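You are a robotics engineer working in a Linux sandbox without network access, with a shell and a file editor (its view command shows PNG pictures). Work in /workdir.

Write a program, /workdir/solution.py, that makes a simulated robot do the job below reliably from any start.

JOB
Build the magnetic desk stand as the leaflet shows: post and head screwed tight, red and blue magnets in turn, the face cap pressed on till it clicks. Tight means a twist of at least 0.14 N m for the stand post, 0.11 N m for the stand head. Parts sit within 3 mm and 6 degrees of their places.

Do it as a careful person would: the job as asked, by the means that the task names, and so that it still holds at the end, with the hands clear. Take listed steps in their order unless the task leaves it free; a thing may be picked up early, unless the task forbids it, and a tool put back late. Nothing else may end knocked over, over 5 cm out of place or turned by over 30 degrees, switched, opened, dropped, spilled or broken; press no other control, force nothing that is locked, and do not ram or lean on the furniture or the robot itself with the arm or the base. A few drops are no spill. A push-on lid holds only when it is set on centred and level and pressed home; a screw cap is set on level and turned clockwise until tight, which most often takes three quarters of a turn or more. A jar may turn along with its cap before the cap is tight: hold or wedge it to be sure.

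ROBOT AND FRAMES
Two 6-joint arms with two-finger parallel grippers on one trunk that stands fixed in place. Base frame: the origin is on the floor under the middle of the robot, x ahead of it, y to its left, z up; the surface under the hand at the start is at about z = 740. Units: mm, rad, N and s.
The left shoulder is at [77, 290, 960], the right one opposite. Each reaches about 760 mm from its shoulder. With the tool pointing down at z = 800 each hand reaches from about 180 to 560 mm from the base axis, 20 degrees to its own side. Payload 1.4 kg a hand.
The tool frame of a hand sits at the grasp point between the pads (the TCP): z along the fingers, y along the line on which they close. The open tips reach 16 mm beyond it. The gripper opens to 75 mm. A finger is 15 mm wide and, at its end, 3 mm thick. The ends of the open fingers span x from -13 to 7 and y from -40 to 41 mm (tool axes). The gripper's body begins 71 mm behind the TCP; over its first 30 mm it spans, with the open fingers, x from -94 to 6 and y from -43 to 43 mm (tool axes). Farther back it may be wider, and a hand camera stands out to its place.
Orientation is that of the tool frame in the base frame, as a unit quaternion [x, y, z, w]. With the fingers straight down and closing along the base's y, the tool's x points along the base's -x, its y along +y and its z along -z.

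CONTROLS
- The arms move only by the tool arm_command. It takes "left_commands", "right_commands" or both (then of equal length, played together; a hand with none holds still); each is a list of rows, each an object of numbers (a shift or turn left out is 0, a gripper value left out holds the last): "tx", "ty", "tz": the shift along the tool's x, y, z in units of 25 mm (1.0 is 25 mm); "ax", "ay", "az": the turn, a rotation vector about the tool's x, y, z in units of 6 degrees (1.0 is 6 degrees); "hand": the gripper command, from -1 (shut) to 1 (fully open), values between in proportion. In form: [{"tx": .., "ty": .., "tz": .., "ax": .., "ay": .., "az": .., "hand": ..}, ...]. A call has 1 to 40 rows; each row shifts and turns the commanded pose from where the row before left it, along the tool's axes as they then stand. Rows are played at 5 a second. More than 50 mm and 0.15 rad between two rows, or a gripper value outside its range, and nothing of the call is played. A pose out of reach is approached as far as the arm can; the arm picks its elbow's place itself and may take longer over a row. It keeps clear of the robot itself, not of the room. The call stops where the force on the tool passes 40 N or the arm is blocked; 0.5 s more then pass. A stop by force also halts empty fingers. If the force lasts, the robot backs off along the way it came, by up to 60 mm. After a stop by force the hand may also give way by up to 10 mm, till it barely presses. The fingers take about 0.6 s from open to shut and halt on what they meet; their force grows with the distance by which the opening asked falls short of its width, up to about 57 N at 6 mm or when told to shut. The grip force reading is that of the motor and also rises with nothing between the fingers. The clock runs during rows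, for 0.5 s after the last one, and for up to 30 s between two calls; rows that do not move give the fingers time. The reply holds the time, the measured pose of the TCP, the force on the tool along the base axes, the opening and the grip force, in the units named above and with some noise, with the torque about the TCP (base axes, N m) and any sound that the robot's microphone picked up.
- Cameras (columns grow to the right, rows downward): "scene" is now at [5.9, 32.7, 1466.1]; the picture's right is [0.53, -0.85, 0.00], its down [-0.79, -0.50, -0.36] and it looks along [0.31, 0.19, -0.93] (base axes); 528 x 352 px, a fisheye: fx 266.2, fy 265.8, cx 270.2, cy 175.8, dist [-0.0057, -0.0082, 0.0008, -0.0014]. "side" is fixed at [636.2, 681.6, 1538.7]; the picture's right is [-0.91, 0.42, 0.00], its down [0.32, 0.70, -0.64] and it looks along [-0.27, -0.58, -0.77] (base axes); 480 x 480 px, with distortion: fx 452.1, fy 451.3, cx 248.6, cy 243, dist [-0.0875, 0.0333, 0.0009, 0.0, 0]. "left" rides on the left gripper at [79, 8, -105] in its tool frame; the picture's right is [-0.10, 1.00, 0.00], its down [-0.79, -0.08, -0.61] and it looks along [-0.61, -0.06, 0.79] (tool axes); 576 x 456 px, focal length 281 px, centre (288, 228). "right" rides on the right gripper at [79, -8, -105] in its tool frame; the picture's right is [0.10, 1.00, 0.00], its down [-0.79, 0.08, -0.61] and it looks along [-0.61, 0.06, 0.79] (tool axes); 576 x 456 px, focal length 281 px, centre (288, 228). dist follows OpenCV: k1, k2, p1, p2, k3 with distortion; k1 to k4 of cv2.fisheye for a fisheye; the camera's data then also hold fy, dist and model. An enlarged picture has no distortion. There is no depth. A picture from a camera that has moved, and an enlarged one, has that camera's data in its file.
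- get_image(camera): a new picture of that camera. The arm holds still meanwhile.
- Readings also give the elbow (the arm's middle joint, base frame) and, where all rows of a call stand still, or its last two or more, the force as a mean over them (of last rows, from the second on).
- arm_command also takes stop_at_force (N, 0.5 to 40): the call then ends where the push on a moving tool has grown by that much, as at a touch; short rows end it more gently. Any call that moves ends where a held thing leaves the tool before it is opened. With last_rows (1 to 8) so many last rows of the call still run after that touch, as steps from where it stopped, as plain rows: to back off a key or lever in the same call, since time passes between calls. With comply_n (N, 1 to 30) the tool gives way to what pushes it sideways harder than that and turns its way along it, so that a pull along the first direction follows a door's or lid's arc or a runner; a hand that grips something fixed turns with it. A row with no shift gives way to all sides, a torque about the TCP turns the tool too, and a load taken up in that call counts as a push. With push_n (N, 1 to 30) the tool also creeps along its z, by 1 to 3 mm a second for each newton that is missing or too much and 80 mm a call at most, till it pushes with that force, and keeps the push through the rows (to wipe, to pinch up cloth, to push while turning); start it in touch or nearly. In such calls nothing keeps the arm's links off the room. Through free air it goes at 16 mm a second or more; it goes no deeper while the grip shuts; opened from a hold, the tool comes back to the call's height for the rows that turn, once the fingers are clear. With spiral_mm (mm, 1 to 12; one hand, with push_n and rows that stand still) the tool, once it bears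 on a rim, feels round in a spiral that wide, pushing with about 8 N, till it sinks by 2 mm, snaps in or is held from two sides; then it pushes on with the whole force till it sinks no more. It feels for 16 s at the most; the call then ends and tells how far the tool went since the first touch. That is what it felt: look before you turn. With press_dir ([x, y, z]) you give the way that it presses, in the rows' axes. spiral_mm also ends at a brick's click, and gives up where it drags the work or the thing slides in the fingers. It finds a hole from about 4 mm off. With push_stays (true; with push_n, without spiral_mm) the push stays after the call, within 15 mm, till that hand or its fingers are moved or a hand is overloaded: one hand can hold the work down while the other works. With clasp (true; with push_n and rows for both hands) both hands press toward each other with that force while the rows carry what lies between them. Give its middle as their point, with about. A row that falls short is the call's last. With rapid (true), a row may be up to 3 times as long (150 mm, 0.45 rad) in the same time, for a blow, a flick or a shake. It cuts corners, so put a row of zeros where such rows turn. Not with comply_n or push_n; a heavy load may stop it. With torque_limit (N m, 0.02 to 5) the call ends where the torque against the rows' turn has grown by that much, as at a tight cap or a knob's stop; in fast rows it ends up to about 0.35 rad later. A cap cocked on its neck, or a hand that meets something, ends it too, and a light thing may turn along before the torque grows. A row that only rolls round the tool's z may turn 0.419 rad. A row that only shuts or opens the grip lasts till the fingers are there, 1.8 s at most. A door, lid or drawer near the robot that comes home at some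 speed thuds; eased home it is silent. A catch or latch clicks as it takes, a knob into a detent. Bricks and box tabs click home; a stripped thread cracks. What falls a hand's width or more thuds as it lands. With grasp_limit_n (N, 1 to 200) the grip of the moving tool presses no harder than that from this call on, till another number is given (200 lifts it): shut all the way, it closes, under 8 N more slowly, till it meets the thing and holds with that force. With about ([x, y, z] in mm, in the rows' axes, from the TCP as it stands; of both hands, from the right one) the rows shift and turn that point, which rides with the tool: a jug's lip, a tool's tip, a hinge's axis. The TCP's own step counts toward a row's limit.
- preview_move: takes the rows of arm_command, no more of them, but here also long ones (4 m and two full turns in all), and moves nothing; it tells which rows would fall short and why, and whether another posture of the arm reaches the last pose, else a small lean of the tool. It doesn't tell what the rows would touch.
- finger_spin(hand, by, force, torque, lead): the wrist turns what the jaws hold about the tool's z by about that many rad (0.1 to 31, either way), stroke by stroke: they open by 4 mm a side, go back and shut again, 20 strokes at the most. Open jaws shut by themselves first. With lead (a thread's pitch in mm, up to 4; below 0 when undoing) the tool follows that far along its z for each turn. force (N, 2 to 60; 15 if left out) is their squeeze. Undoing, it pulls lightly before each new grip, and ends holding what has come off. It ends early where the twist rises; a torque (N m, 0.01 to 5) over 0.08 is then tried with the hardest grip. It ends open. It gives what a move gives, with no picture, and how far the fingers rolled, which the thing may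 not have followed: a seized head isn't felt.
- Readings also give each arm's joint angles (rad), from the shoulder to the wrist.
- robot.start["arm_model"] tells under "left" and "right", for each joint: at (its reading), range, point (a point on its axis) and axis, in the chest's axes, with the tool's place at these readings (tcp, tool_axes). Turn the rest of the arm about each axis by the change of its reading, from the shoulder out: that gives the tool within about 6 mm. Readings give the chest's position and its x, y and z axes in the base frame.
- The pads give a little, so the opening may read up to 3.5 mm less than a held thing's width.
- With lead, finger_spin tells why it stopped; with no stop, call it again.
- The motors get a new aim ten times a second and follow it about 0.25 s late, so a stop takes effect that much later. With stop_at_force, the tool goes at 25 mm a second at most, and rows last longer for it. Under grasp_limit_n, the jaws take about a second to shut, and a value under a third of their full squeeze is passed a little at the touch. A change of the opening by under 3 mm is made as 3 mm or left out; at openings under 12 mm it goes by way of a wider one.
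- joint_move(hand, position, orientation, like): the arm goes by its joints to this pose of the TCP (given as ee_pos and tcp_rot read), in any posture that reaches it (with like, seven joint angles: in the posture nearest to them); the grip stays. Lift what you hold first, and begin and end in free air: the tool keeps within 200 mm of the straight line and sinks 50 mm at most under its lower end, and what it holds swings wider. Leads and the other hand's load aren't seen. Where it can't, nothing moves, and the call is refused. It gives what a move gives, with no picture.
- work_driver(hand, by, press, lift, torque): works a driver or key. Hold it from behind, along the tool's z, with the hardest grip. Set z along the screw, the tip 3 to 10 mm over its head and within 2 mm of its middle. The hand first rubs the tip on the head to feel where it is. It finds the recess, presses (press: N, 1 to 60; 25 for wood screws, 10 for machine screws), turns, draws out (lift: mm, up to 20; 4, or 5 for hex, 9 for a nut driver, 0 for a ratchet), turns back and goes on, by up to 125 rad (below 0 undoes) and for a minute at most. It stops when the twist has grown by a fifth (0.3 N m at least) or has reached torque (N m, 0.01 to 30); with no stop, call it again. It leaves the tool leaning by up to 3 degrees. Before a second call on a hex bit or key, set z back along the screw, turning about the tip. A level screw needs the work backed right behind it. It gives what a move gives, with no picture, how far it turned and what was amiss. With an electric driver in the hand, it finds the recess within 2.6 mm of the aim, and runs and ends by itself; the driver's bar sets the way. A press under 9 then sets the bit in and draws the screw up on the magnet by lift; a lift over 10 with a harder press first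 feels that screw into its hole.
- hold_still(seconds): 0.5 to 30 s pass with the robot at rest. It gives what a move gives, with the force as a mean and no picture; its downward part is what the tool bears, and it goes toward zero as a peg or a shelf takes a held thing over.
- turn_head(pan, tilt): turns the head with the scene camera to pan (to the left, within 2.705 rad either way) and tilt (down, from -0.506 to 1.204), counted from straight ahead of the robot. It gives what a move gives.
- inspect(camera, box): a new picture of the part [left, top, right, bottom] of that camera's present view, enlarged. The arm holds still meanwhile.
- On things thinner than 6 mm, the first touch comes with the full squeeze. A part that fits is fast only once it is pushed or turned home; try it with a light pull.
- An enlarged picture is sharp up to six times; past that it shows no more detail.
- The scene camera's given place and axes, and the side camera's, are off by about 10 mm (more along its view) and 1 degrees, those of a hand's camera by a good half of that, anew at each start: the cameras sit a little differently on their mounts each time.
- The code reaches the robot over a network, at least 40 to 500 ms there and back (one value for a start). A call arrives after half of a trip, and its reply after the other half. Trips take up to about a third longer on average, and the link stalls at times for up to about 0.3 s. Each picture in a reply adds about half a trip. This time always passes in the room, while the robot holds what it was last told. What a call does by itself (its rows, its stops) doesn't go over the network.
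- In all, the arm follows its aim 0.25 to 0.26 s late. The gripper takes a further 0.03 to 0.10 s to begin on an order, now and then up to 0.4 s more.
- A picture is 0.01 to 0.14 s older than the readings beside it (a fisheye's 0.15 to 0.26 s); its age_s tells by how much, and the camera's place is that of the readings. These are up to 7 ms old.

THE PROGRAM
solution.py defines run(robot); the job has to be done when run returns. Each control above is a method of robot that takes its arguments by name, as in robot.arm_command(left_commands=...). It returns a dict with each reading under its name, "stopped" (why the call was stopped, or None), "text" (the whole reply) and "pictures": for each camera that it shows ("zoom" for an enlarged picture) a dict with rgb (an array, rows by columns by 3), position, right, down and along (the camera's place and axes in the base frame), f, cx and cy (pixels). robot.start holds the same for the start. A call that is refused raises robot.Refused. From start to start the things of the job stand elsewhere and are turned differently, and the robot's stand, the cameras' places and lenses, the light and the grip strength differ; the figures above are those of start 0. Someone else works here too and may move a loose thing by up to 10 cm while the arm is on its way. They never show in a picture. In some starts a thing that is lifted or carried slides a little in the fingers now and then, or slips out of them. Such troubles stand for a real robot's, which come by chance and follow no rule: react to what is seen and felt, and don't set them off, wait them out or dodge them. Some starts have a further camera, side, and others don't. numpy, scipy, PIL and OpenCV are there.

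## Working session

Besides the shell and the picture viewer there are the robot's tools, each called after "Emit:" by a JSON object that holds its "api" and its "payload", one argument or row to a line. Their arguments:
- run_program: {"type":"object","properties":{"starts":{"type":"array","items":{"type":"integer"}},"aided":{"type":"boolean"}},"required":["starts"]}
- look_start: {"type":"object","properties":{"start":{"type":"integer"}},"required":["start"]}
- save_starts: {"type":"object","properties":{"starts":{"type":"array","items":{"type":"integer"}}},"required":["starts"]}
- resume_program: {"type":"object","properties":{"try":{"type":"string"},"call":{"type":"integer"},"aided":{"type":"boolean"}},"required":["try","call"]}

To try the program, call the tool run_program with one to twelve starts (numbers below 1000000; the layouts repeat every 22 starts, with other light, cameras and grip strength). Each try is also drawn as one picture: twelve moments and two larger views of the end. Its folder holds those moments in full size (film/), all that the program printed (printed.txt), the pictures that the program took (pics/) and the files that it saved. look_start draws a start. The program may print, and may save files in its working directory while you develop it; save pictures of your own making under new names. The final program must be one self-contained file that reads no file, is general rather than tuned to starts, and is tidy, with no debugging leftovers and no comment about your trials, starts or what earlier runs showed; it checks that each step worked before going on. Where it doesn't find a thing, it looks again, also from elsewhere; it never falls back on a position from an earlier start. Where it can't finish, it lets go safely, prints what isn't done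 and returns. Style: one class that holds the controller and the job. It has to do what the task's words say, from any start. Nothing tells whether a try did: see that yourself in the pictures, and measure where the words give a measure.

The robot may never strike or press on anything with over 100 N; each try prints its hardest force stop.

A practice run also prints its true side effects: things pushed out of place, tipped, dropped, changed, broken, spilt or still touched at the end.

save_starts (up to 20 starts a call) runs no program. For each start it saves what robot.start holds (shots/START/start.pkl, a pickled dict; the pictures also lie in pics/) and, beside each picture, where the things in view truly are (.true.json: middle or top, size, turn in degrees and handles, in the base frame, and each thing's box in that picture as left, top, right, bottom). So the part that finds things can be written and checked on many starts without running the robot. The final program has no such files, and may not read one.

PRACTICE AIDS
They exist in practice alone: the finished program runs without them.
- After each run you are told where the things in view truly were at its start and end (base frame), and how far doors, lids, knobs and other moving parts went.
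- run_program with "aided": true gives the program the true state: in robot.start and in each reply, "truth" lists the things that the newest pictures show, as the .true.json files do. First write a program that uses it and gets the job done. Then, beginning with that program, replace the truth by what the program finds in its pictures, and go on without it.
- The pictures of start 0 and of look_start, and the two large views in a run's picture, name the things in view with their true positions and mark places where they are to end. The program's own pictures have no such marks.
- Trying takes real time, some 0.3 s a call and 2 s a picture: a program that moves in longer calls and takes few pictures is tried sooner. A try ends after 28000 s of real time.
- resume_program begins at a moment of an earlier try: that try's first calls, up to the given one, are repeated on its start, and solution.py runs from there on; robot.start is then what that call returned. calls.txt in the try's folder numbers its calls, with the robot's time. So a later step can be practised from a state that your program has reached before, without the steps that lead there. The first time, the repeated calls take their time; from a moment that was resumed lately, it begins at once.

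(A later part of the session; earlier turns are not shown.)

```bash
cd /workdir && cat build.sh && wc -l src/* dev/*.py
```

```text
#!/bin/bash
# usage: build.sh [dev tail file]; without one builds the final program
cd /workdir
if [ -n "$1" ]; then cat src/[0-8]*.py "$@" > solution.py; else cat src/*.py > solution.py; fi
python3 -m py_compile solution.py
    84 src/00_head.py
   331 src/10_geom.py
   132 src/15_parts.py
    94 src/20_arm.py
    98 src/25_find.py
   373 src/30_ctrl.py
   171 src/40_survey.py
   290 src/50_pick.py
   135 src/60_screw.py
    69 src/70_job.py
     4 src/90_run.py
   114 dev/base.py
    25 dev/kin.py
    19 dev/mini.py
    24 dev/t1.py
    26 dev/t10.py
    14 dev/t11.py
    18 dev/t2.py
    12 dev/t3.py
     9 dev/t4.py
    15 dev/t5.py
    22 dev/t6.py
    56 dev/t7.py
     6 dev/t8.py
    25 dev/t9.py
    23 dev/t_survey.py
  2189 total
```

```bash
cd /workdir && cat src/00_head.py src/10_geom.py src/15_parts.py src/20_arm.py
```

```text
"""Builds the magnetic desk stand with two soft arms, steered by their hand cameras."""
import collections
import contextlib
import functools
import itertools
import math

import cv2
import numpy as np
from scipy.optimize import least_squares
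from scipy.spatial import ConvexHull
from scipy.spatial.transform import Rotation

Trouble = RuntimeError      # a step did not work out

DEG = math.pi / 180
UP = np.array([0.0, 0.0, 1.0])

# The arm (mm, rad). Joints: base, shoulder, elbow, wrist pitch, wrist swing, roll.
SIDE = {"left": 1, "right": -1}
UPPER_ARM, FOREARM, WRIST, TOOL = 264.0, (245.0, 60.0), 73.6, np.array([44.0, 0.0, 166.75])
ROW_UNITS = np.array([25.0] * 3 + [6 * DEG] * 3)
ROW_GRAIN = np.array([0.1] * 3 + [0.01 * DEG] * 3)                  # to which the robot rounds each row
JOINT_LOW = np.array([-2.0, -1.0, 0.45, -1.5, -1.45, -2.03])
JOINT_HIGH = np.array([2.0, 1.9, 2.75, 1.5, 1.45, 2.03])
DEAD_BAND = np.array([0.25, 1.27, 0.97, 0.72, 0.74, 0.78]) * DEG    # how far friction keeps a joint behind its aim
DROOP = np.array([0, 0.27, 0.22, 0, 0, 0]) * DEG                    # how far weight pulls it past its aim
SCATTER = np.array([0.2, 0.4, 0.45, 0.4, 0.2, 0.25]) * DEG          # how much the place where it sticks varies
AIM_DOUBT = np.diag(np.r_[2, 2, 2, np.array([0.3] * 3 + [0.1] * 6) * DEG] ** 2)
KICK = np.array([1.0, 1.9, 2.0, 1.3, 1.1, 1.3]) * DEG               # the shortest pulse of the aim that moves it
KICK_GAIN = np.array([0.4, 0.8, 0.8, 0.42, 0.32, 0.35])
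ALL_JOINTS = np.ones(6, bool)
ELBOW_STILL = np.array([1, 1, 0, 1, 1, 1], bool)
WRIST_JOINTS = np.array([0, 0, 0, 1, 1, 1], bool)
SHOULDER = np.array([0, 1, 0, 0, 0, 0], bool)
LIFTING_JOINTS = np.array([0, 1, 1, 0, 0, 0], bool)
STIFFNESS = np.array([80.0, 80.0, 80.0, 10.0, 10.0, 10.0])        # N m / rad
ARM_SPREAD = np.r_[12, 12, 7, np.array([0.8, 0.8, 2, 3, 3, 4, 3, 4, 0.7, 0.7, 0.7]) * DEG,
                   2.5, 1.5, 2.5, np.array([0.6, 0.6, 0.6]) * DEG]

SIGHTING = (0.8, 0.8, 0.5, 0.15, 0.15, 0.2)                          # what play in the joints adds (mm, degrees)
EDGE_WEIGHT = 0.25        # worth of one edge point, in 1 / px^2

# The bench (mm).
TABLE, MAT = 740.0, 752.0
PALLET = (150.0, 350.0)   # half sizes
REGION = (250, 470, 0)    # half sizes of where parts are looked for, about a point 35 mm behind the pallet's middle
PEGS = ((75, 135, 0), (75, -135, 0))
STOCK = {"foot": 1, "cover": 1, "head": 1, "cap": 1, "ballast": 2, "post": 1, "ring": 1, "red": 3, "blue": 3}
DECKS = {"foot": (50, 8.2), "cover": (50, 13), "head": (29.5, 23)}   # what can carry a thing: its radius and height

# Colours in Lab: the hues (degrees) between which each lies, and its least chroma.
COLOURS = {"mat": (160, 215, 13), "red": (5, 45, 26), "ring": (48, 95, 30), "blue": (262, 305, 20)}
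CLEAR_SHARE = {"foot": 0.65, "cover": 0.58, "head": 0.65, "cap": 0.62, "ballast": 0.85, "post": 0.55}

# How a part is held: its width, the fingertips' height over its bottom, the play on each side, the squeeze (N).
Grip = collections.namedtuple("Grip", "width height play squeeze")
GRIPS = {"ballast": Grip(54, 6, 7, 40), "cover": Grip(25, 15.5, 8, 40), "ring": Grip(24, 2.5, 7, 30),
         "post": Grip(20, 45, 8, 40), "head": Grip(59, 9, 7, 40), "red": Grip(12, 5, 5, 25),
         "blue": Grip(12, 5, 5, 25), "cap": Grip(59, 4, 7, 25)}

HEAD_RIM = 16.7           # the height at which the pads meet the head

# What is screwed: the fingertips' height on it, its height on its guide when home, and the twist (N m) it needs.
Screw = collections.namedtuple("Screw", "height home twist")
SCREWS = {"post": Screw(45, 44.3, 0.14), "head": Screw(6, 84.3, 0.11)}
CAP_TOP = 16.0

LEANS = {"red": (0, 12, 24), "blue": (0, 12, 24), "ring": (0, 15, 30, 45), "ballast": (0, 15, 30)}   # rights itself from
TIPS = np.array([1.5, 0, 14])   # the point between the fingertips, in the tool frame

# A way to move a part: the hand, its pitch and yaw on the part, and its yaw and the part's lean at the goal.
Way = collections.namedtuple("Way", "cost part pose hand pitch yaw final lean", defaults=[None] * 6)
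AWKWARD = 45

# The order of the leaflet: each part's kind, the part that guides it, and the height over that part's bottom at which
# it comes to rest. Over that rest: where it is clear of all, where it is lined up, where it meets its guide, and
# where it is past the last edge on which it could catch.
Step = collections.namedtuple("Step", "kind guide height clear hover entry inside")
STEPS = ([Step("ballast", "foot", 3.6, 9, 10, 4.4, 2.1)] * 2 +
         [Step("cover", "foot", 9.4, 47, 41, 35, 20), Step("ring", "foot", 34.3, 22, 26, 20, 6.5),
          Step("post", "foot", 50, 6, 11, 5, 2.7), Step("head", "post", 90, 6, 11, 5, 2.7)] +
         [Step("red", "head", 19, 12, 10, 4, 2.2)] * 3 + [Step("blue", "head", 19, 12, 10, 4, 2.2)] * 3 +
         [Step("cap", "head", 21, 10, 14, 2.5, 1.0)])

# ---------------------------------------------------------------- geometry

def unit(v):
    v = np.asarray(v, float)
    return v / (np.linalg.norm(v, axis=-1, keepdims=True) + 1e-12)


def rot_x(a):
    c, s = math.cos(a), math.sin(a)
    return np.array([[1, 0, 0], [0, c, -s], [0, s, c]])


def rot_y(a):
    c, s = math.cos(a), math.sin(a)
    return np.array([[c, 0, s], [0, 1, 0], [-s, 0, c]])


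def rot_z(a):
    c, s = math.cos(a), math.sin(a)
    return np.array([[c, -s, 0], [s, c, 0], [0, 0, 1]])


def rot_exp(w):
    return cv2.Rodrigues(np.asarray(w, float).reshape(3, 1))[0]


def rot_log(R):
    axis = np.array([R[2, 1] - R[1, 2], R[0, 2] - R[2, 0], R[1, 0] - R[0, 1]]) / 2
    sine = math.sqrt(axis @ axis)
    cosine = (R[0, 0] + R[1, 1] + R[2, 2] - 1) / 2
    if cosine < -0.99:
        return Rotation.from_matrix(R).as_rotvec()
    return axis * (math.atan2(sine, cosine) / sine if sine > 1e-12 else 1.0)


def rot_between(a, b):
    """The shortest turn that takes direction a to direction b."""
    a, b = unit(a), unit(b)
    axis = np.cross(a, b)
    return rot_exp(unit(axis) * math.atan2(np.linalg.norm(axis), a @ b))


def frame(p=(0, 0, 0), R=None):
    T = np.eye(4)
    T[:3, 3] = p
    if R is not None:
        T[:3, :3] = R
    return T


def inverse(T):
    return frame(-T[:3, :3].T @ T[:3, 3], T[:3, :3].T)


def apply(T, points):
    return np.asarray(points, float) @ T[:3, :3].T + T[:3, 3]


def nudged(T, xi):
    """T shifted by xi[:3] and turned by xi[3:], both along its own axes."""
    return T @ frame(xi[:3], rot_exp(xi[3:]))


def offset(A, B):
    """The xi with nudged(A, xi) == B."""
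    D = inverse(A) @ B
    return np.r_[D[:3, 3], rot_log(D[:3, :3])]


def shifted(T, d):
    return frame(T[:3, 3] + d, T[:3, :3])


def turned(T, R, about):
    return frame(about + R @ (T[:3, 3] - about), R @ T[:3, :3])


def heading(v):
    return math.atan2(v[1], v[0])


def wrap(a, period=2 * math.pi):
    return (a + period / 2) % period - period / 2


def tilt_of(T):
    return math.acos(min(1.0, max(-1.0, T[2, 2])))


# ---------------------------------------------------------------- shapes and their edges

def prism(r, z0, z1, x=0.0, y=0.0):
    """An upright cylinder as half-spaces n.p <= d."""
    a = np.arange(24) * math.pi / 12
    n = np.c_[np.cos(a), np.sin(a), 0 * a]
    return np.r_[np.c_[n, 0.985 * r - 0.1 + n @ (x, y, 0)], [[0, 0, 1, z1 - 0.1], [0, 0, -1, -z0 - 0.1]]]


def hull(points):
    planes = np.unique(ConvexHull(points).equations.round(6), axis=0)
    return planes * (1, 1, 1, -1)


def corners(lo, hi):
    return np.array(list(itertools.product(*zip(lo, hi))), float)


def rectangle(a, b, z, x=0.0):
    c = [(x - a, -b, z), (x + a, -b, z), (x + a, b, z), (x - a, b, z)]
    return [(c[i], c[(i + 1) % 4]) for i in range(4)]


def placed(solids, T):
    out = []
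    for s in solids:
        n = s[:, :3] @ T[:3, :3].T
        out.append(np.c_[n, s[:, 3] + n @ T[:3, 3]])
    return out


def joined(pieces):
    """One shape of several, each given with its pose."""
    return dict(pieces=pieces, exact=True, solids=[s for piece, T in pieces for s in placed(piece["solids"], T)])


def hidden(points, eye, solids):
    """Which points have one of the convex solids between them and the eye."""
    out = np.zeros(len(points), bool)
    for s in solids:
        room = s[:, 3] - points @ s[:, :3].T
        rate = (eye - points) @ s[:, :3].T
        t = room / np.where(np.abs(rate) < 1e-9, 1e-9, rate)
        enter = np.maximum(np.where(rate < 0, t, -np.inf).max(1), 0)
        leave = np.minimum(np.where(rate >= 0, t, np.inf).min(1), 1)
        out |= leave > enter
    return out


def outline(shape, eye, step):
    """Points and tangents of a shape's edges as seen from eye (all in the shape's axes)."""
    points, tangents = [], []
    for piece, T in shape.get("pieces", ()):
        own_points, own_tangents = outline(piece, apply(inverse(T), eye), step)
        points.append(apply(T, own_points))
        tangents.append(own_tangents @ T[:3, :3].T)
    for x, y, z, r, half in shape.get("circles", ()):
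        n = int(np.clip(2 * math.pi * r / step, 16, 120))
        a = heading(eye) + (np.arange(n) + 0.5) * 2 * math.pi / n
        a = a[half * (np.cos(a - heading(eye)) - r / math.hypot(eye[0], eye[1], 1)) >= 0]
        points.append(np.c_[x + r * np.cos(a), y + r * np.sin(a), z + 0 * a])
        tangents.append(np.c_[-np.sin(a), np.cos(a), 0 * a])
    lines = list(shape.get("lines", ()))
    for r, z0, z1 in shape.get("walls", ()):
        far = math.hypot(eye[0], eye[1])
        if far > 1.2 * r:
            for side in (-1, 1):
                a = heading(eye) + side * math.acos(r / far)
                lines.append(((r * math.cos(a), r * math.sin(a), z0), (r * math.cos(a), r * math.sin(a), z1)))
    for a, b in lines:
        a, b = np.array(a, float), np.array(b, float)
        n = int(np.clip(np.linalg.norm(b - a) / step, 2, 40))
        points.append(a + np.outer((np.arange(n) + 0.5) / n, b - a))
        tangents.append(np.tile(unit(b - a), (n, 1)))
    return np.vstack(points), np.vstack(tangents)


def project(view, points):
    q = (np.asarray(points, float) - view["pose"][:3, 3]) @ view["pose"][:3, :3]
    return q[..., :2] / np.maximum(q[..., 2:], 1e-3) * view["f"] + view["centre"]


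def sight(view, pixels):
    """Unit rays through pixels, in the base frame."""
    d = (np.asarray(pixels, float) - view["centre"]) / view["f"]
    return unit(np.concatenate([d, np.ones(d.shape[:-1] + (1,))], -1) @ view["pose"][:3, :3].T)


def on_level(view, pixels, z):
    eye, d = view["pose"][:3, 3], sight(view, pixels)
    return eye + d * ((z - eye[2]) / np.minimum(d[..., 2:], -1e-3))


def make_view(picture, pose):
    lab = cv2.cvtColor(picture["rgb"].astype(np.float32) / 255, cv2.COLOR_RGB2Lab)
    lab = cv2.GaussianBlur(lab, (0, 0), 0.9)
    grain = float(np.median(np.linalg.norm(lab[:, 2:] - lab[:, :-2], axis=2))) / 2
    return {"rgb": picture["rgb"], "lab": lab, "grain": max(grain, 0.12), "pose": pose, "f": picture["f"],
            "centre": np.array([picture["cx"], picture["cy"]]) - 0.5, "screens": []}


def seen_edges(view, shape, T, spacing=5.0):
    """The edge points of a shape at pose T that the view should show, with their normals in the picture."""
    eye = view["pose"][:3, 3]
    own_eye = apply(inverse(T), eye)
    points, tangents = outline(shape, own_eye, spacing * np.linalg.norm(own_eye) / view["f"])
    world = apply(T, points)
    px = project(view, world)
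    along = project(view, apply(T, points + 0.1 * tangents)) - px
    height, width = view["lab"].shape[:2]
    keep = (px > 4).all(1) & (px < (width - 5, height - 5)).all(1)
    keep &= ~hidden(points, own_eye, shape.get("solids", ())) & ~hidden(world, eye, view["screens"])
    along = unit(along[keep])
    return points[keep], px[keep], np.c_[-along[:, 1], along[:, 0]]


def probe_edges(view, px, normals, reach):
    """For each point, the step along its normal to the likeliest edge, and how clear that edge is (0 to 1)."""
    s = np.arange(-math.ceil(reach) - 2, math.ceil(reach) + 3, dtype=np.float32)
    along = np.c_[normals[:, 1], -normals[:, 0]]
    profile = 0
    for side in (-1.5, 0, 1.5):
        grid = ((px + side * along)[:, None] + normals[:, None] * s[:, None]).astype(np.float32)
        profile = profile + cv2.remap(view["lab"], grid, None, cv2.INTER_LINEAR, borderMode=cv2.BORDER_REPLICATE)
    slope = np.linalg.norm(profile[:, 2:] - profile[:, :-2], axis=2) / 6
    before, mid, after = slope[:, :-2], slope[:, 1:-1], slope[:, 2:]
    peak = (mid >= before) & (mid > after)
    at = s[2:-2] + 0.5 * (before - after) / np.minimum(before - 2 * mid + after, -1e-6) * peak
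    clear = peak * mid ** 2 / (mid ** 2 + (4 * view["grain"]) ** 2)
    best = np.argmax(clear * mid ** 0.3 * np.exp(-(at / reach) ** 2), axis=1)
    rows = np.arange(len(px))
    return at[rows, best], clear[rows, best]


def edge_rates(view, T, points, normals):
    """Where a shape's points show, and how far they move along their normals as the shape is nudged."""
    C = inverse(view["pose"]) @ T
    q = apply(C, points)
    flat = q[:, :2] / q[:, 2:]
    push = np.c_[normals, -(normals * flat).sum(1)] * view["f"] / q[:, 2:] @ C[:3, :3]
    return flat * view["f"] + view["centre"], np.c_[push, np.cross(points, push)]


def fit_shape(view, shape, T, prior, reaches=(10, 6, 4, 2.5, 2)):
    """Pull a shape's edges onto the picture's edges.

    prior is (pose, information) about the shape's own axes. Returns the pose, the information that the picture
    alone gives, and the share of the edges that were found. Rounded edges make a part look a little larger or
    smaller, and so nearer or farther, than it is; the fit allows for that."""
    depth = np.r_[(T[:3, 3] - view["pose"][:3, 3]) @ T[:3, :3], 0, 0, 0] * (0.003 if shape.get("exact") else 0.01)
    loose = loosened(prior[1], np.outer(depth, depth))
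    for reach in reaches:
        points, px, normals = seen_edges(view, shape, T)
        if len(points) < 12:
            return T, np.zeros((6, 6)), 0.0
        step, clear = probe_edges(view, px, normals, reach)
        goal = px + normals * step[:, None]
        for _ in range(3):
            px, J = edge_rates(view, T, points, normals)
            miss = ((goal - px) * normals).sum(1)
            weight = clear / (1 + (miss / (0.3 * reach)) ** 2) ** 2 * EDGE_WEIGHT
            info = J.T @ (J * weight[:, None])
            T = nudged(T, np.linalg.solve(info + loose, J.T @ (weight * miss) + loose @ offset(T, prior[0])))
    share = float(np.sum(clear * np.exp(-(miss / 1.5) ** 2))) / max(len(miss), 24)
    return nudged(T, depth * (depth @ loose @ offset(T, prior[0]))), loosened(info, np.outer(depth, depth)), share


def loosened(info, variance):
    return np.linalg.inv(np.linalg.inv(info + spread(*[300] * 6)) + variance)


def grown(image, radius):
    return cv2.dilate(image, cv2.getStructuringElement(cv2.MORPH_ELLIPSE, (2 * int(radius) + 1,) * 2))


def edge_maps(view, slack):
    """For 12 directions, how clear an edge across that direction lies within slack pixels."""
    if "edges" not in view:
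        gx, gy = (cv2.Sobel(view["lab"], cv2.CV_32F, i, 1 - i, scale=1 / 8) for i in (1, 0))
        xx, xy, yy = (gx * gx).sum(2), (gx * gy).sum(2), (gy * gy).sum(2)
        view["edges"] = []
        for a in np.arange(12) * math.pi / 12:
            c, s = math.cos(a), math.sin(a)
            across = np.maximum(c * c * xx + 2 * c * s * xy + s * s * yy, 0)
            power = np.maximum(np.sqrt(across) - 2 * np.sqrt(np.maximum(xx + yy - across, 0)), 0)
            power = cv2.GaussianBlur(power, (0, 0), 1.0) ** 2
            view["edges"].append(power / (power + (3 * view["grain"]) ** 2))
    if view.get("slack") != slack:
        view["slack"] = slack
        view["maps"] = np.stack([cv2.GaussianBlur(grown(m, slack), (0, 0), 0.5 * slack) for m in view["edges"]])
    return view["maps"]


def best_shifts(view, maps, shape, poses, shifts, apart, count):
    """Try each pose at each shift; returns for each pose the best few (score, pose, shift), apart pixels apart."""
    height, width = maps.shape[1:]
    found = []
    for T in poses:
        points, _, normals = seen_edges(view, shape, T, spacing=9.0)
        if len(points) < 8:
            continue
        pick = np.linspace(0, len(points) - 1, min(len(points), 70)).astype(int)
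        bins = np.round(np.arctan2(normals[pick, 1], normals[pick, 0]) * 12 / math.pi).astype(int) % 12
        px = np.round(project(view, apply(T, points[pick]) + shifts[:, None])).astype(int)
        score = maps[bins, px[..., 1].clip(0, height - 1), px[..., 0].clip(0, width - 1)].mean(1)
        middle = px.mean(1)
        for _ in range(count):
            i = int(np.argmax(score))
            found.append((score[i], T, shifts[i]))
            score[np.linalg.norm(middle - middle[i], axis=1) < apart] = -1
    return found


def scan_shape(view, shape, poses, shifts, slack, count):
    """The best few (pose, shift) of all poses at all shifts."""
    found = best_shifts(view, edge_maps(view, slack), shape, poses, shifts, 3 * slack, count)
    return [(T, shift) for _, T, shift in sorted(found, key=lambda f: -f[0])[:count]]


def find_shape(view, shape, poses, doubt, info, deep=0, slack=None):
    """Search for a shape within doubt mm of some poses, across the line of sight, and fit it with info as prior."""
    to_it = poses[0][:3, 3] - view["pose"][:3, 3]
    pixel = np.linalg.norm(to_it) / view["f"]
    slack = slack or int(np.clip(doubt / pixel / 20, 3, 7))
    shifts = lattice((doubt, doubt, deep), (slack * pixel, slack * pixel, max(deep / 2, 1))) @ rot_between(UP, -to_it).T
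    guesses = [(poses[0], np.zeros(3))] + scan_shape(view, shape, poses, shifts, slack, 4)
    reaches = (3 * slack, 2 * slack, min(5, 2 * slack), min(3.5, 2 * slack), 2.5, 2)
    return max((fit_shape(view, shape, shifted(T, shift), (T, info), reaches) for T, shift in guesses),
               key=lambda fit: fit[2] * len(seen_edges(view, shape, fit[0])[0]) ** 0.5)


def spread(*sigmas):
    """An information matrix from six spreads: three in mm, three in degrees."""
    return np.diag(np.r_[sigmas[:3], np.radians(sigmas[3:])] ** -2.0)


def lattice(half, step):
    """Shifts on a grid of the given half-widths and steps along x, y and z."""
    axes = [np.arange(-int(h / s), int(h / s) + 1) * s for h, s in zip(half, np.broadcast_to(step, 3))]
    return np.stack(np.meshgrid(*axes), -1).reshape(-1, 3)


# ---------------------------------------------------------------- the parts and the gripper

def turned_shape(rims, walls, body, near=(), far=(), holes=(), lines=(), exact=False):
    """A round part: its rims (z, r), some of which show only on the near or the far side, the walls whose
    sides show (r, z0, z1), its bulk (r, z0, z1) and its holes (x, y, z, r)."""
    circles = [(0, 0, z, r, half) for half, group in ((0, rims), (1, near), (-1, far)) for z, r in group]
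    return dict(circles=circles + [(*hole, 0) for hole in holes], walls=walls, lines=lines, exact=exact,
                solids=[prism(*b) for b in body])


POCKETS = [(18.12 * math.cos(a), 18.12 * math.sin(a)) for a in np.arange(6) * math.pi / 3]
MAGNET = turned_shape([(12, 5.2), (11.15, 6), (0.75, 6), (0, 5.2)], [(6, 1, 11)], [(6, 0.9, 11), (5, 0, 12)])
SHAPES = {
    "foot": turned_shape([(8.2, 50), (0, 50), (18.2, 8.9), (8.2, 8.9), (54.3, 3)], [(4, 18, 52), (8.9, 8, 18)],
                         [(50, 0, 8), (8.9, 8, 18), (4, 18, 52.5)],
                         lines=rectangle(10.75, 27.75, 8.2, 23) + rectangle(10.75, 27.75, 8.2, -23), exact=True),
    "ballast": dict(lines=rectangle(9.5, 26.7, 14.9) + rectangle(9.8, 26.8, 0.4),
                    solids=[hull(corners((-9.7, -26.7, 0), (9.7, 26.7, 14.3)))]),
    "cover": turned_shape([(0, 50), (24.6, 12.5), (13, 12.5), (24.6, 5.1)], [(12.5, 13, 24)],
                          [(50, 0.2, 10), (48.8, 9, 12.6), (12.3, 12, 24.3)], near=[(13, 48.8)], far=[(12.65, 49.45)]),
    "ring": turned_shape([(10, 11.33), (9.33, 12), (0.67, 12), (9.33, 4.57)], [(12, 1, 9)], [(12, 0.7, 9.3)]),
    "post": turned_shape([(84.3, 9.8), (0, 10), (94.6, 3)], [(10, 0, 83), (4, 85, 92)],
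                         [(10, 0.2, 83.8), (3.9, 83, 93.3)]),
    "head": turned_shape([(23, 26.5), (19.05, 29.5), (19.05, 26.5), (14.45, 29.5), (0, 10)], [],
                         [(26.5, 19.3, 22.9), (29.5, 14.7, 18.8), (10, 0, 15)],
                         holes=[(x, y, 23, 6.48) for x, y in POCKETS], exact=True),
    "red": MAGNET,
    "blue": MAGNET,
    "cap": turned_shape([(0, 29.5)], [(29.5, 0, 13)], [(29.5, 0.2, 13), (26.5, 0, 15.7)],
                        near=[(12, 29.5), (14.9, 26.8)], far=[(16, 26.8), (14.7, 29.4)]),
}
MAT_SHAPE = dict(lines=rectangle(PALLET[0] - 4, PALLET[1] - 4, 0), exact=True)
LEAFLET = dict(lines=[((0, -210, 3), (0, 210, 3))] + [((0, y, 3), (45, y, 65)) for y in (-210, 210)])
LEAFLET_BULK = np.array([(x, y, z) for y in (-215, 215) for x, z in ((-4, 0), (-4, 5), (185, 270), (250, 0))], float)


def finger_point(width, side, x, z, depth=1.0):
    """A point of a finger in the tool frame; depth runs from its pad (0) to its back (1)."""
    thickness = 2.9 + 0.178 * (16 - z) + 0.25 * min(max(-14 - z, 0), 35)
    return x, side * (width / 2 + depth * thickness), z


def finger_back(z):
    return -4 - 0.886 * (16 - z)


def finger_shape(width):
    """The edges of both fingertips that the hand's camera sees against the mat."""
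    lines = []
    for side in (-1, 1):
        ends = (((7, 15.3, 1), (7, -12, 1)), ((7, 16.25, 0.27), (7, 16.25, 0.9)), ((7, 16, 0), (-4, 16, 0)),
                ((-4, 16, 0), (finger_back(0), 0, 0)))
        lines += [[finger_point(width, side, *end) for end in pair] for pair in ends]
    return dict(lines=lines, exact=True)


def finger_solids(width):
    return [hull([finger_point(width - 0.6, side, x, z, depth) for z in zs for x in (7.3, finger_back(z) - 0.3)
                  for depth in (0, 1.2)]) for side in (-1, 1) for zs in ((16.5, -14), (-14, -71))]


@functools.lru_cache(maxsize=None)
def gripper_balls(width):
    """Balls (x, y, z, r) in the tool frame that cover the fingers, the gripper's body and its camera."""
    balls = []
    for z, step, r in [(z, 3, 0) for z in (16, 13, 10, 7, 4)] + [(z, 7, 1) for z in (0, -6, -12, -20)] + \
                      [(z, 14, 4) for z in (-32, -45, -58)]:
        for x in np.linspace(7, finger_back(z), int((7 - finger_back(z)) / step) + 2):
            balls += [(*finger_point(width, side, x, z, depth), r) for side in (-1, 1) for depth in (0, 1)]
    balls += [(*p, 12) for p in lattice((45, 36, 18), 18 - 1e-6) + (-42, 0, -99)]
    balls += [(x, y, z, 16) for x, z in ((82, -108), (55, -116), (28, -120), (0, -124)) for y in (-8, 8)]
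    balls += [(-TOOL[0], 0, z, 33) for z in (-120, -145, -170, -195)]
    return np.array(balls)


@functools.lru_cache(maxsize=None)
def part_balls(kind):
    points, _ = outline(SHAPES[kind], np.array([500.0, 0, 0]), 8)
    return np.c_[points, np.zeros(len(points))]


def moved_balls(T, balls):
    return np.c_[apply(T, balls[:, :3]), balls[:, 3]]


def gaps(balls, solids):
    """The least room between some balls and each of some convex solids; above 30 mm it is only an estimate."""
    points = np.ascontiguousarray(balls[:, :3].T)
    low, high = (balls[:, :3] - balls[:, 3:]).min(0), (balls[:, :3] + balls[:, 3:]).max(0)
    rough = [(s[:, :3] @ (low + high) / 2 - np.abs(s[:, :3]) @ (high - low) / 2 - s[:, 3]).max() for s in solids]
    return np.array([far if far > 30 else ((s[:, :3] @ points - s[:, 3:]).max(0) - balls[:, 3]).min()
                     for s, far in zip(solids, rough)])


def clearance(balls, solids):
    return gaps(balls, solids).min(initial=1e3)


def part_points(kind, T):
    return apply(T, part_balls(kind)[:, :3])


def grip_pose(kind, yaw, pitch, height=None):
    """Where the tool holds a part, in the part's axes."""
    R, height = tool_axes(yaw, pitch), GRIPS[kind].height if height is None else height
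    lowest = min((R @ (x, 0, 16))[2] for x in (-4, 7))
    x, y, _ = R @ (1.5 + 3.5 * pitch, 0, 16)
    ahead = (HEAD_RIM - height - 2) * math.tan(pitch - 20 * DEG) if kind == "head" else 0
    return frame(rot_z(yaw) @ (ahead, 0, height - lowest) - (x, y, 0), R)


def tipped(kind, pose, yaw, lean):
    """A part standing at pose, tipped over its lower edge about the line on which a grip at yaw closes."""
    edge = rot_z(yaw) @ (np.sign(lean) * part_balls(kind)[:, 0].max(), 0, 0)
    return pose @ turned(np.eye(4), rot_z(yaw) @ rot_y(lean) @ rot_z(-yaw), edge)


def namings(kind, pose):
    """A part that looks the same upside down has two poses. Returns those that are not head down."""
    poses = [pose]
    if kind in ("ballast", "ring", "red", "blue"):
        poses.append(turned(pose, rot_exp(pose[:3, 1] * math.pi), middle_of(kind, pose)))
    return [T for T in poses if T[2, 2] > -0.5]


def like(kind, pose, old):
    """Of the poses that describe the same lie of a part, the one nearest to old."""
    pose = max(namings(kind, pose) or [pose], key=lambda T: T[:3, 2] @ old[:3, 2])
    period = {"ballast": math.pi, "head": math.pi / 3}.get(kind, 1e-6)
    turn = heading((pose[:3, :3].T @ rot_between(old[:3, 2], pose[:3, 2]) @ old[:3, :3])[:, 0])
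    return pose @ frame(R=rot_z(turn - wrap(turn, period)))

# ---------------------------------------------------------------- the arm

BODY = [hull(corners((-300, -700, 0), (172, 700, 865))), prism(80, 0, 1005, 51, 300), prism(80, 0, 1005, 51, -300)]


def arm_base(hand):
    return np.array([60.0, 300.0 * SIDE[hand], 960.0])


def chain(hand, a):
    """The tool pose and the six joint axes (points, directions) at joint angles a."""
    base = arm_base(hand)
    R0 = rot_z(a[0])
    shoulder = base + 20 * R0[:, 0]
    elbow = shoulder + R0 @ rot_y(a[1]) @ (0, 0, UPPER_ARM)
    wrist = elbow + R0 @ rot_y(a[1] + a[2]) @ (-FOREARM[1], 0, FOREARM[0])
    R3 = R0 @ rot_y(a[1] + a[2] + a[3])
    knuckle = wrist + WRIST * R3[:, 2]
    R = R3 @ rot_x(-a[4]) @ rot_z(a[5])
    points = np.array([base, shoulder, elbow, wrist, knuckle, knuckle])
    axes = np.array([R0[:, 2], R0[:, 1], R0[:, 1], R0[:, 1], -R3[:, 0], R[:, 2]])
    return frame(knuckle + R @ TOOL, R), points, axes


def forward(hand, a):
    return chain(hand, a)[0]


def jacobian(hand, a, point=None):
    """How a point on the tool shifts (mm) and the tool turns (rad) with each joint."""
    T, points, axes = chain(hand, a)
    return np.r_[np.cross(axes, (T[:3, 3] if point is None else point) - points).T, axes.T]


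def backward(hand, T):
    """The joint angles for tool pose T; where the arm is too short, they stretch it."""
    R = T[:3, :3]
    w = T[:3, 3] - R @ TOOL - arm_base(hand)
    a0 = heading(w)
    local = rot_z(-a0) @ R
    a4 = math.asin(np.clip(local[1, 2], -1, 1))
    pitch = math.atan2(local[0, 2], local[2, 2]) % (2 * math.pi)
    a5 = heading((rot_y(pitch) @ rot_x(-a4)).T @ local[:, 0])
    out = math.hypot(w[0], w[1]) - 20 - WRIST * math.sin(pitch)
    up = w[2] - WRIST * math.cos(pitch)
    fore = math.hypot(*FOREARM)
    c = (out * out + up * up - UPPER_ARM ** 2 - fore ** 2) / (2 * UPPER_ARM * fore)
    c = min(max(c, -1.0), 1.0)
    bend = math.acos(c)
    a1 = math.atan2(out, up) - math.atan2(fore * math.sin(bend), UPPER_ARM + fore * c)
    a2 = bend + math.atan2(FOREARM[1], FOREARM[0])
    return np.array([a0, a1, a2, pitch - a1 - a2, a4, a5])


def levers(a):
    """How far out the wrist is from the shoulder, the elbow and the wrist's pitch joint."""
    forearm = FOREARM[0] * math.sin(a[1] + a[2]) - FOREARM[1] * math.cos(a[1] + a[2])
    return np.cumsum([WRIST * math.sin(a[1] + a[2] + a[3]), forearm, UPPER_ARM * math.sin(a[1])])[::-1]


def sag(a, x):
    """How far the arm's own weight bends each joint beyond its reading."""
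    return np.r_[0, x[11:14] * levers(a) / 500, 0, 0]


def burden(a):
    """By what factor the arm's own weight changes each joint's friction."""
    return np.r_[1, 0.24 + abs(levers(a)[0]) / 500, 1, 1, 1, 1]


def arm_balls(hand, a, width):
    """Balls in the tool frame that cover the gripper, the wrist and the forearm."""
    T, points, axes = chain(hand, a)
    balls = [(*(points[4] + out * axes[4]), 36) for out in (45, 72)]
    balls += [(*p, 42) for p in np.linspace(points[3], points[2], 6)]
    return np.r_[gripper_balls(round(width)), moved_balls(inverse(T), np.array(balls))]


def body_room(hand, a, width):
    """The room between the gripper and the robot's own body, of which the robot keeps it clear."""
    return clearance(moved_balls(forward(hand, a), gripper_balls(round(width))), BODY)


def true_pose(hand, a, x):
    """The tool pose at read angles a, given the arm's errors x: base, joint zeros, sag and hand."""
    T = forward(hand, a + x[5:11] + sag(a, x))
    return nudged(shifted(turned(T, rot_exp((x[3], x[4], 0)), arm_base(hand)), x[:3]), x[14:20])


def tool_axes(yaw, pitch):
    """The tool with its pads closing level, facing along yaw, its tips leaning forward by pitch."""
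    return rot_z(yaw) @ np.diag([-1.0, 1.0, -1.0]) @ rot_y(-pitch)
```

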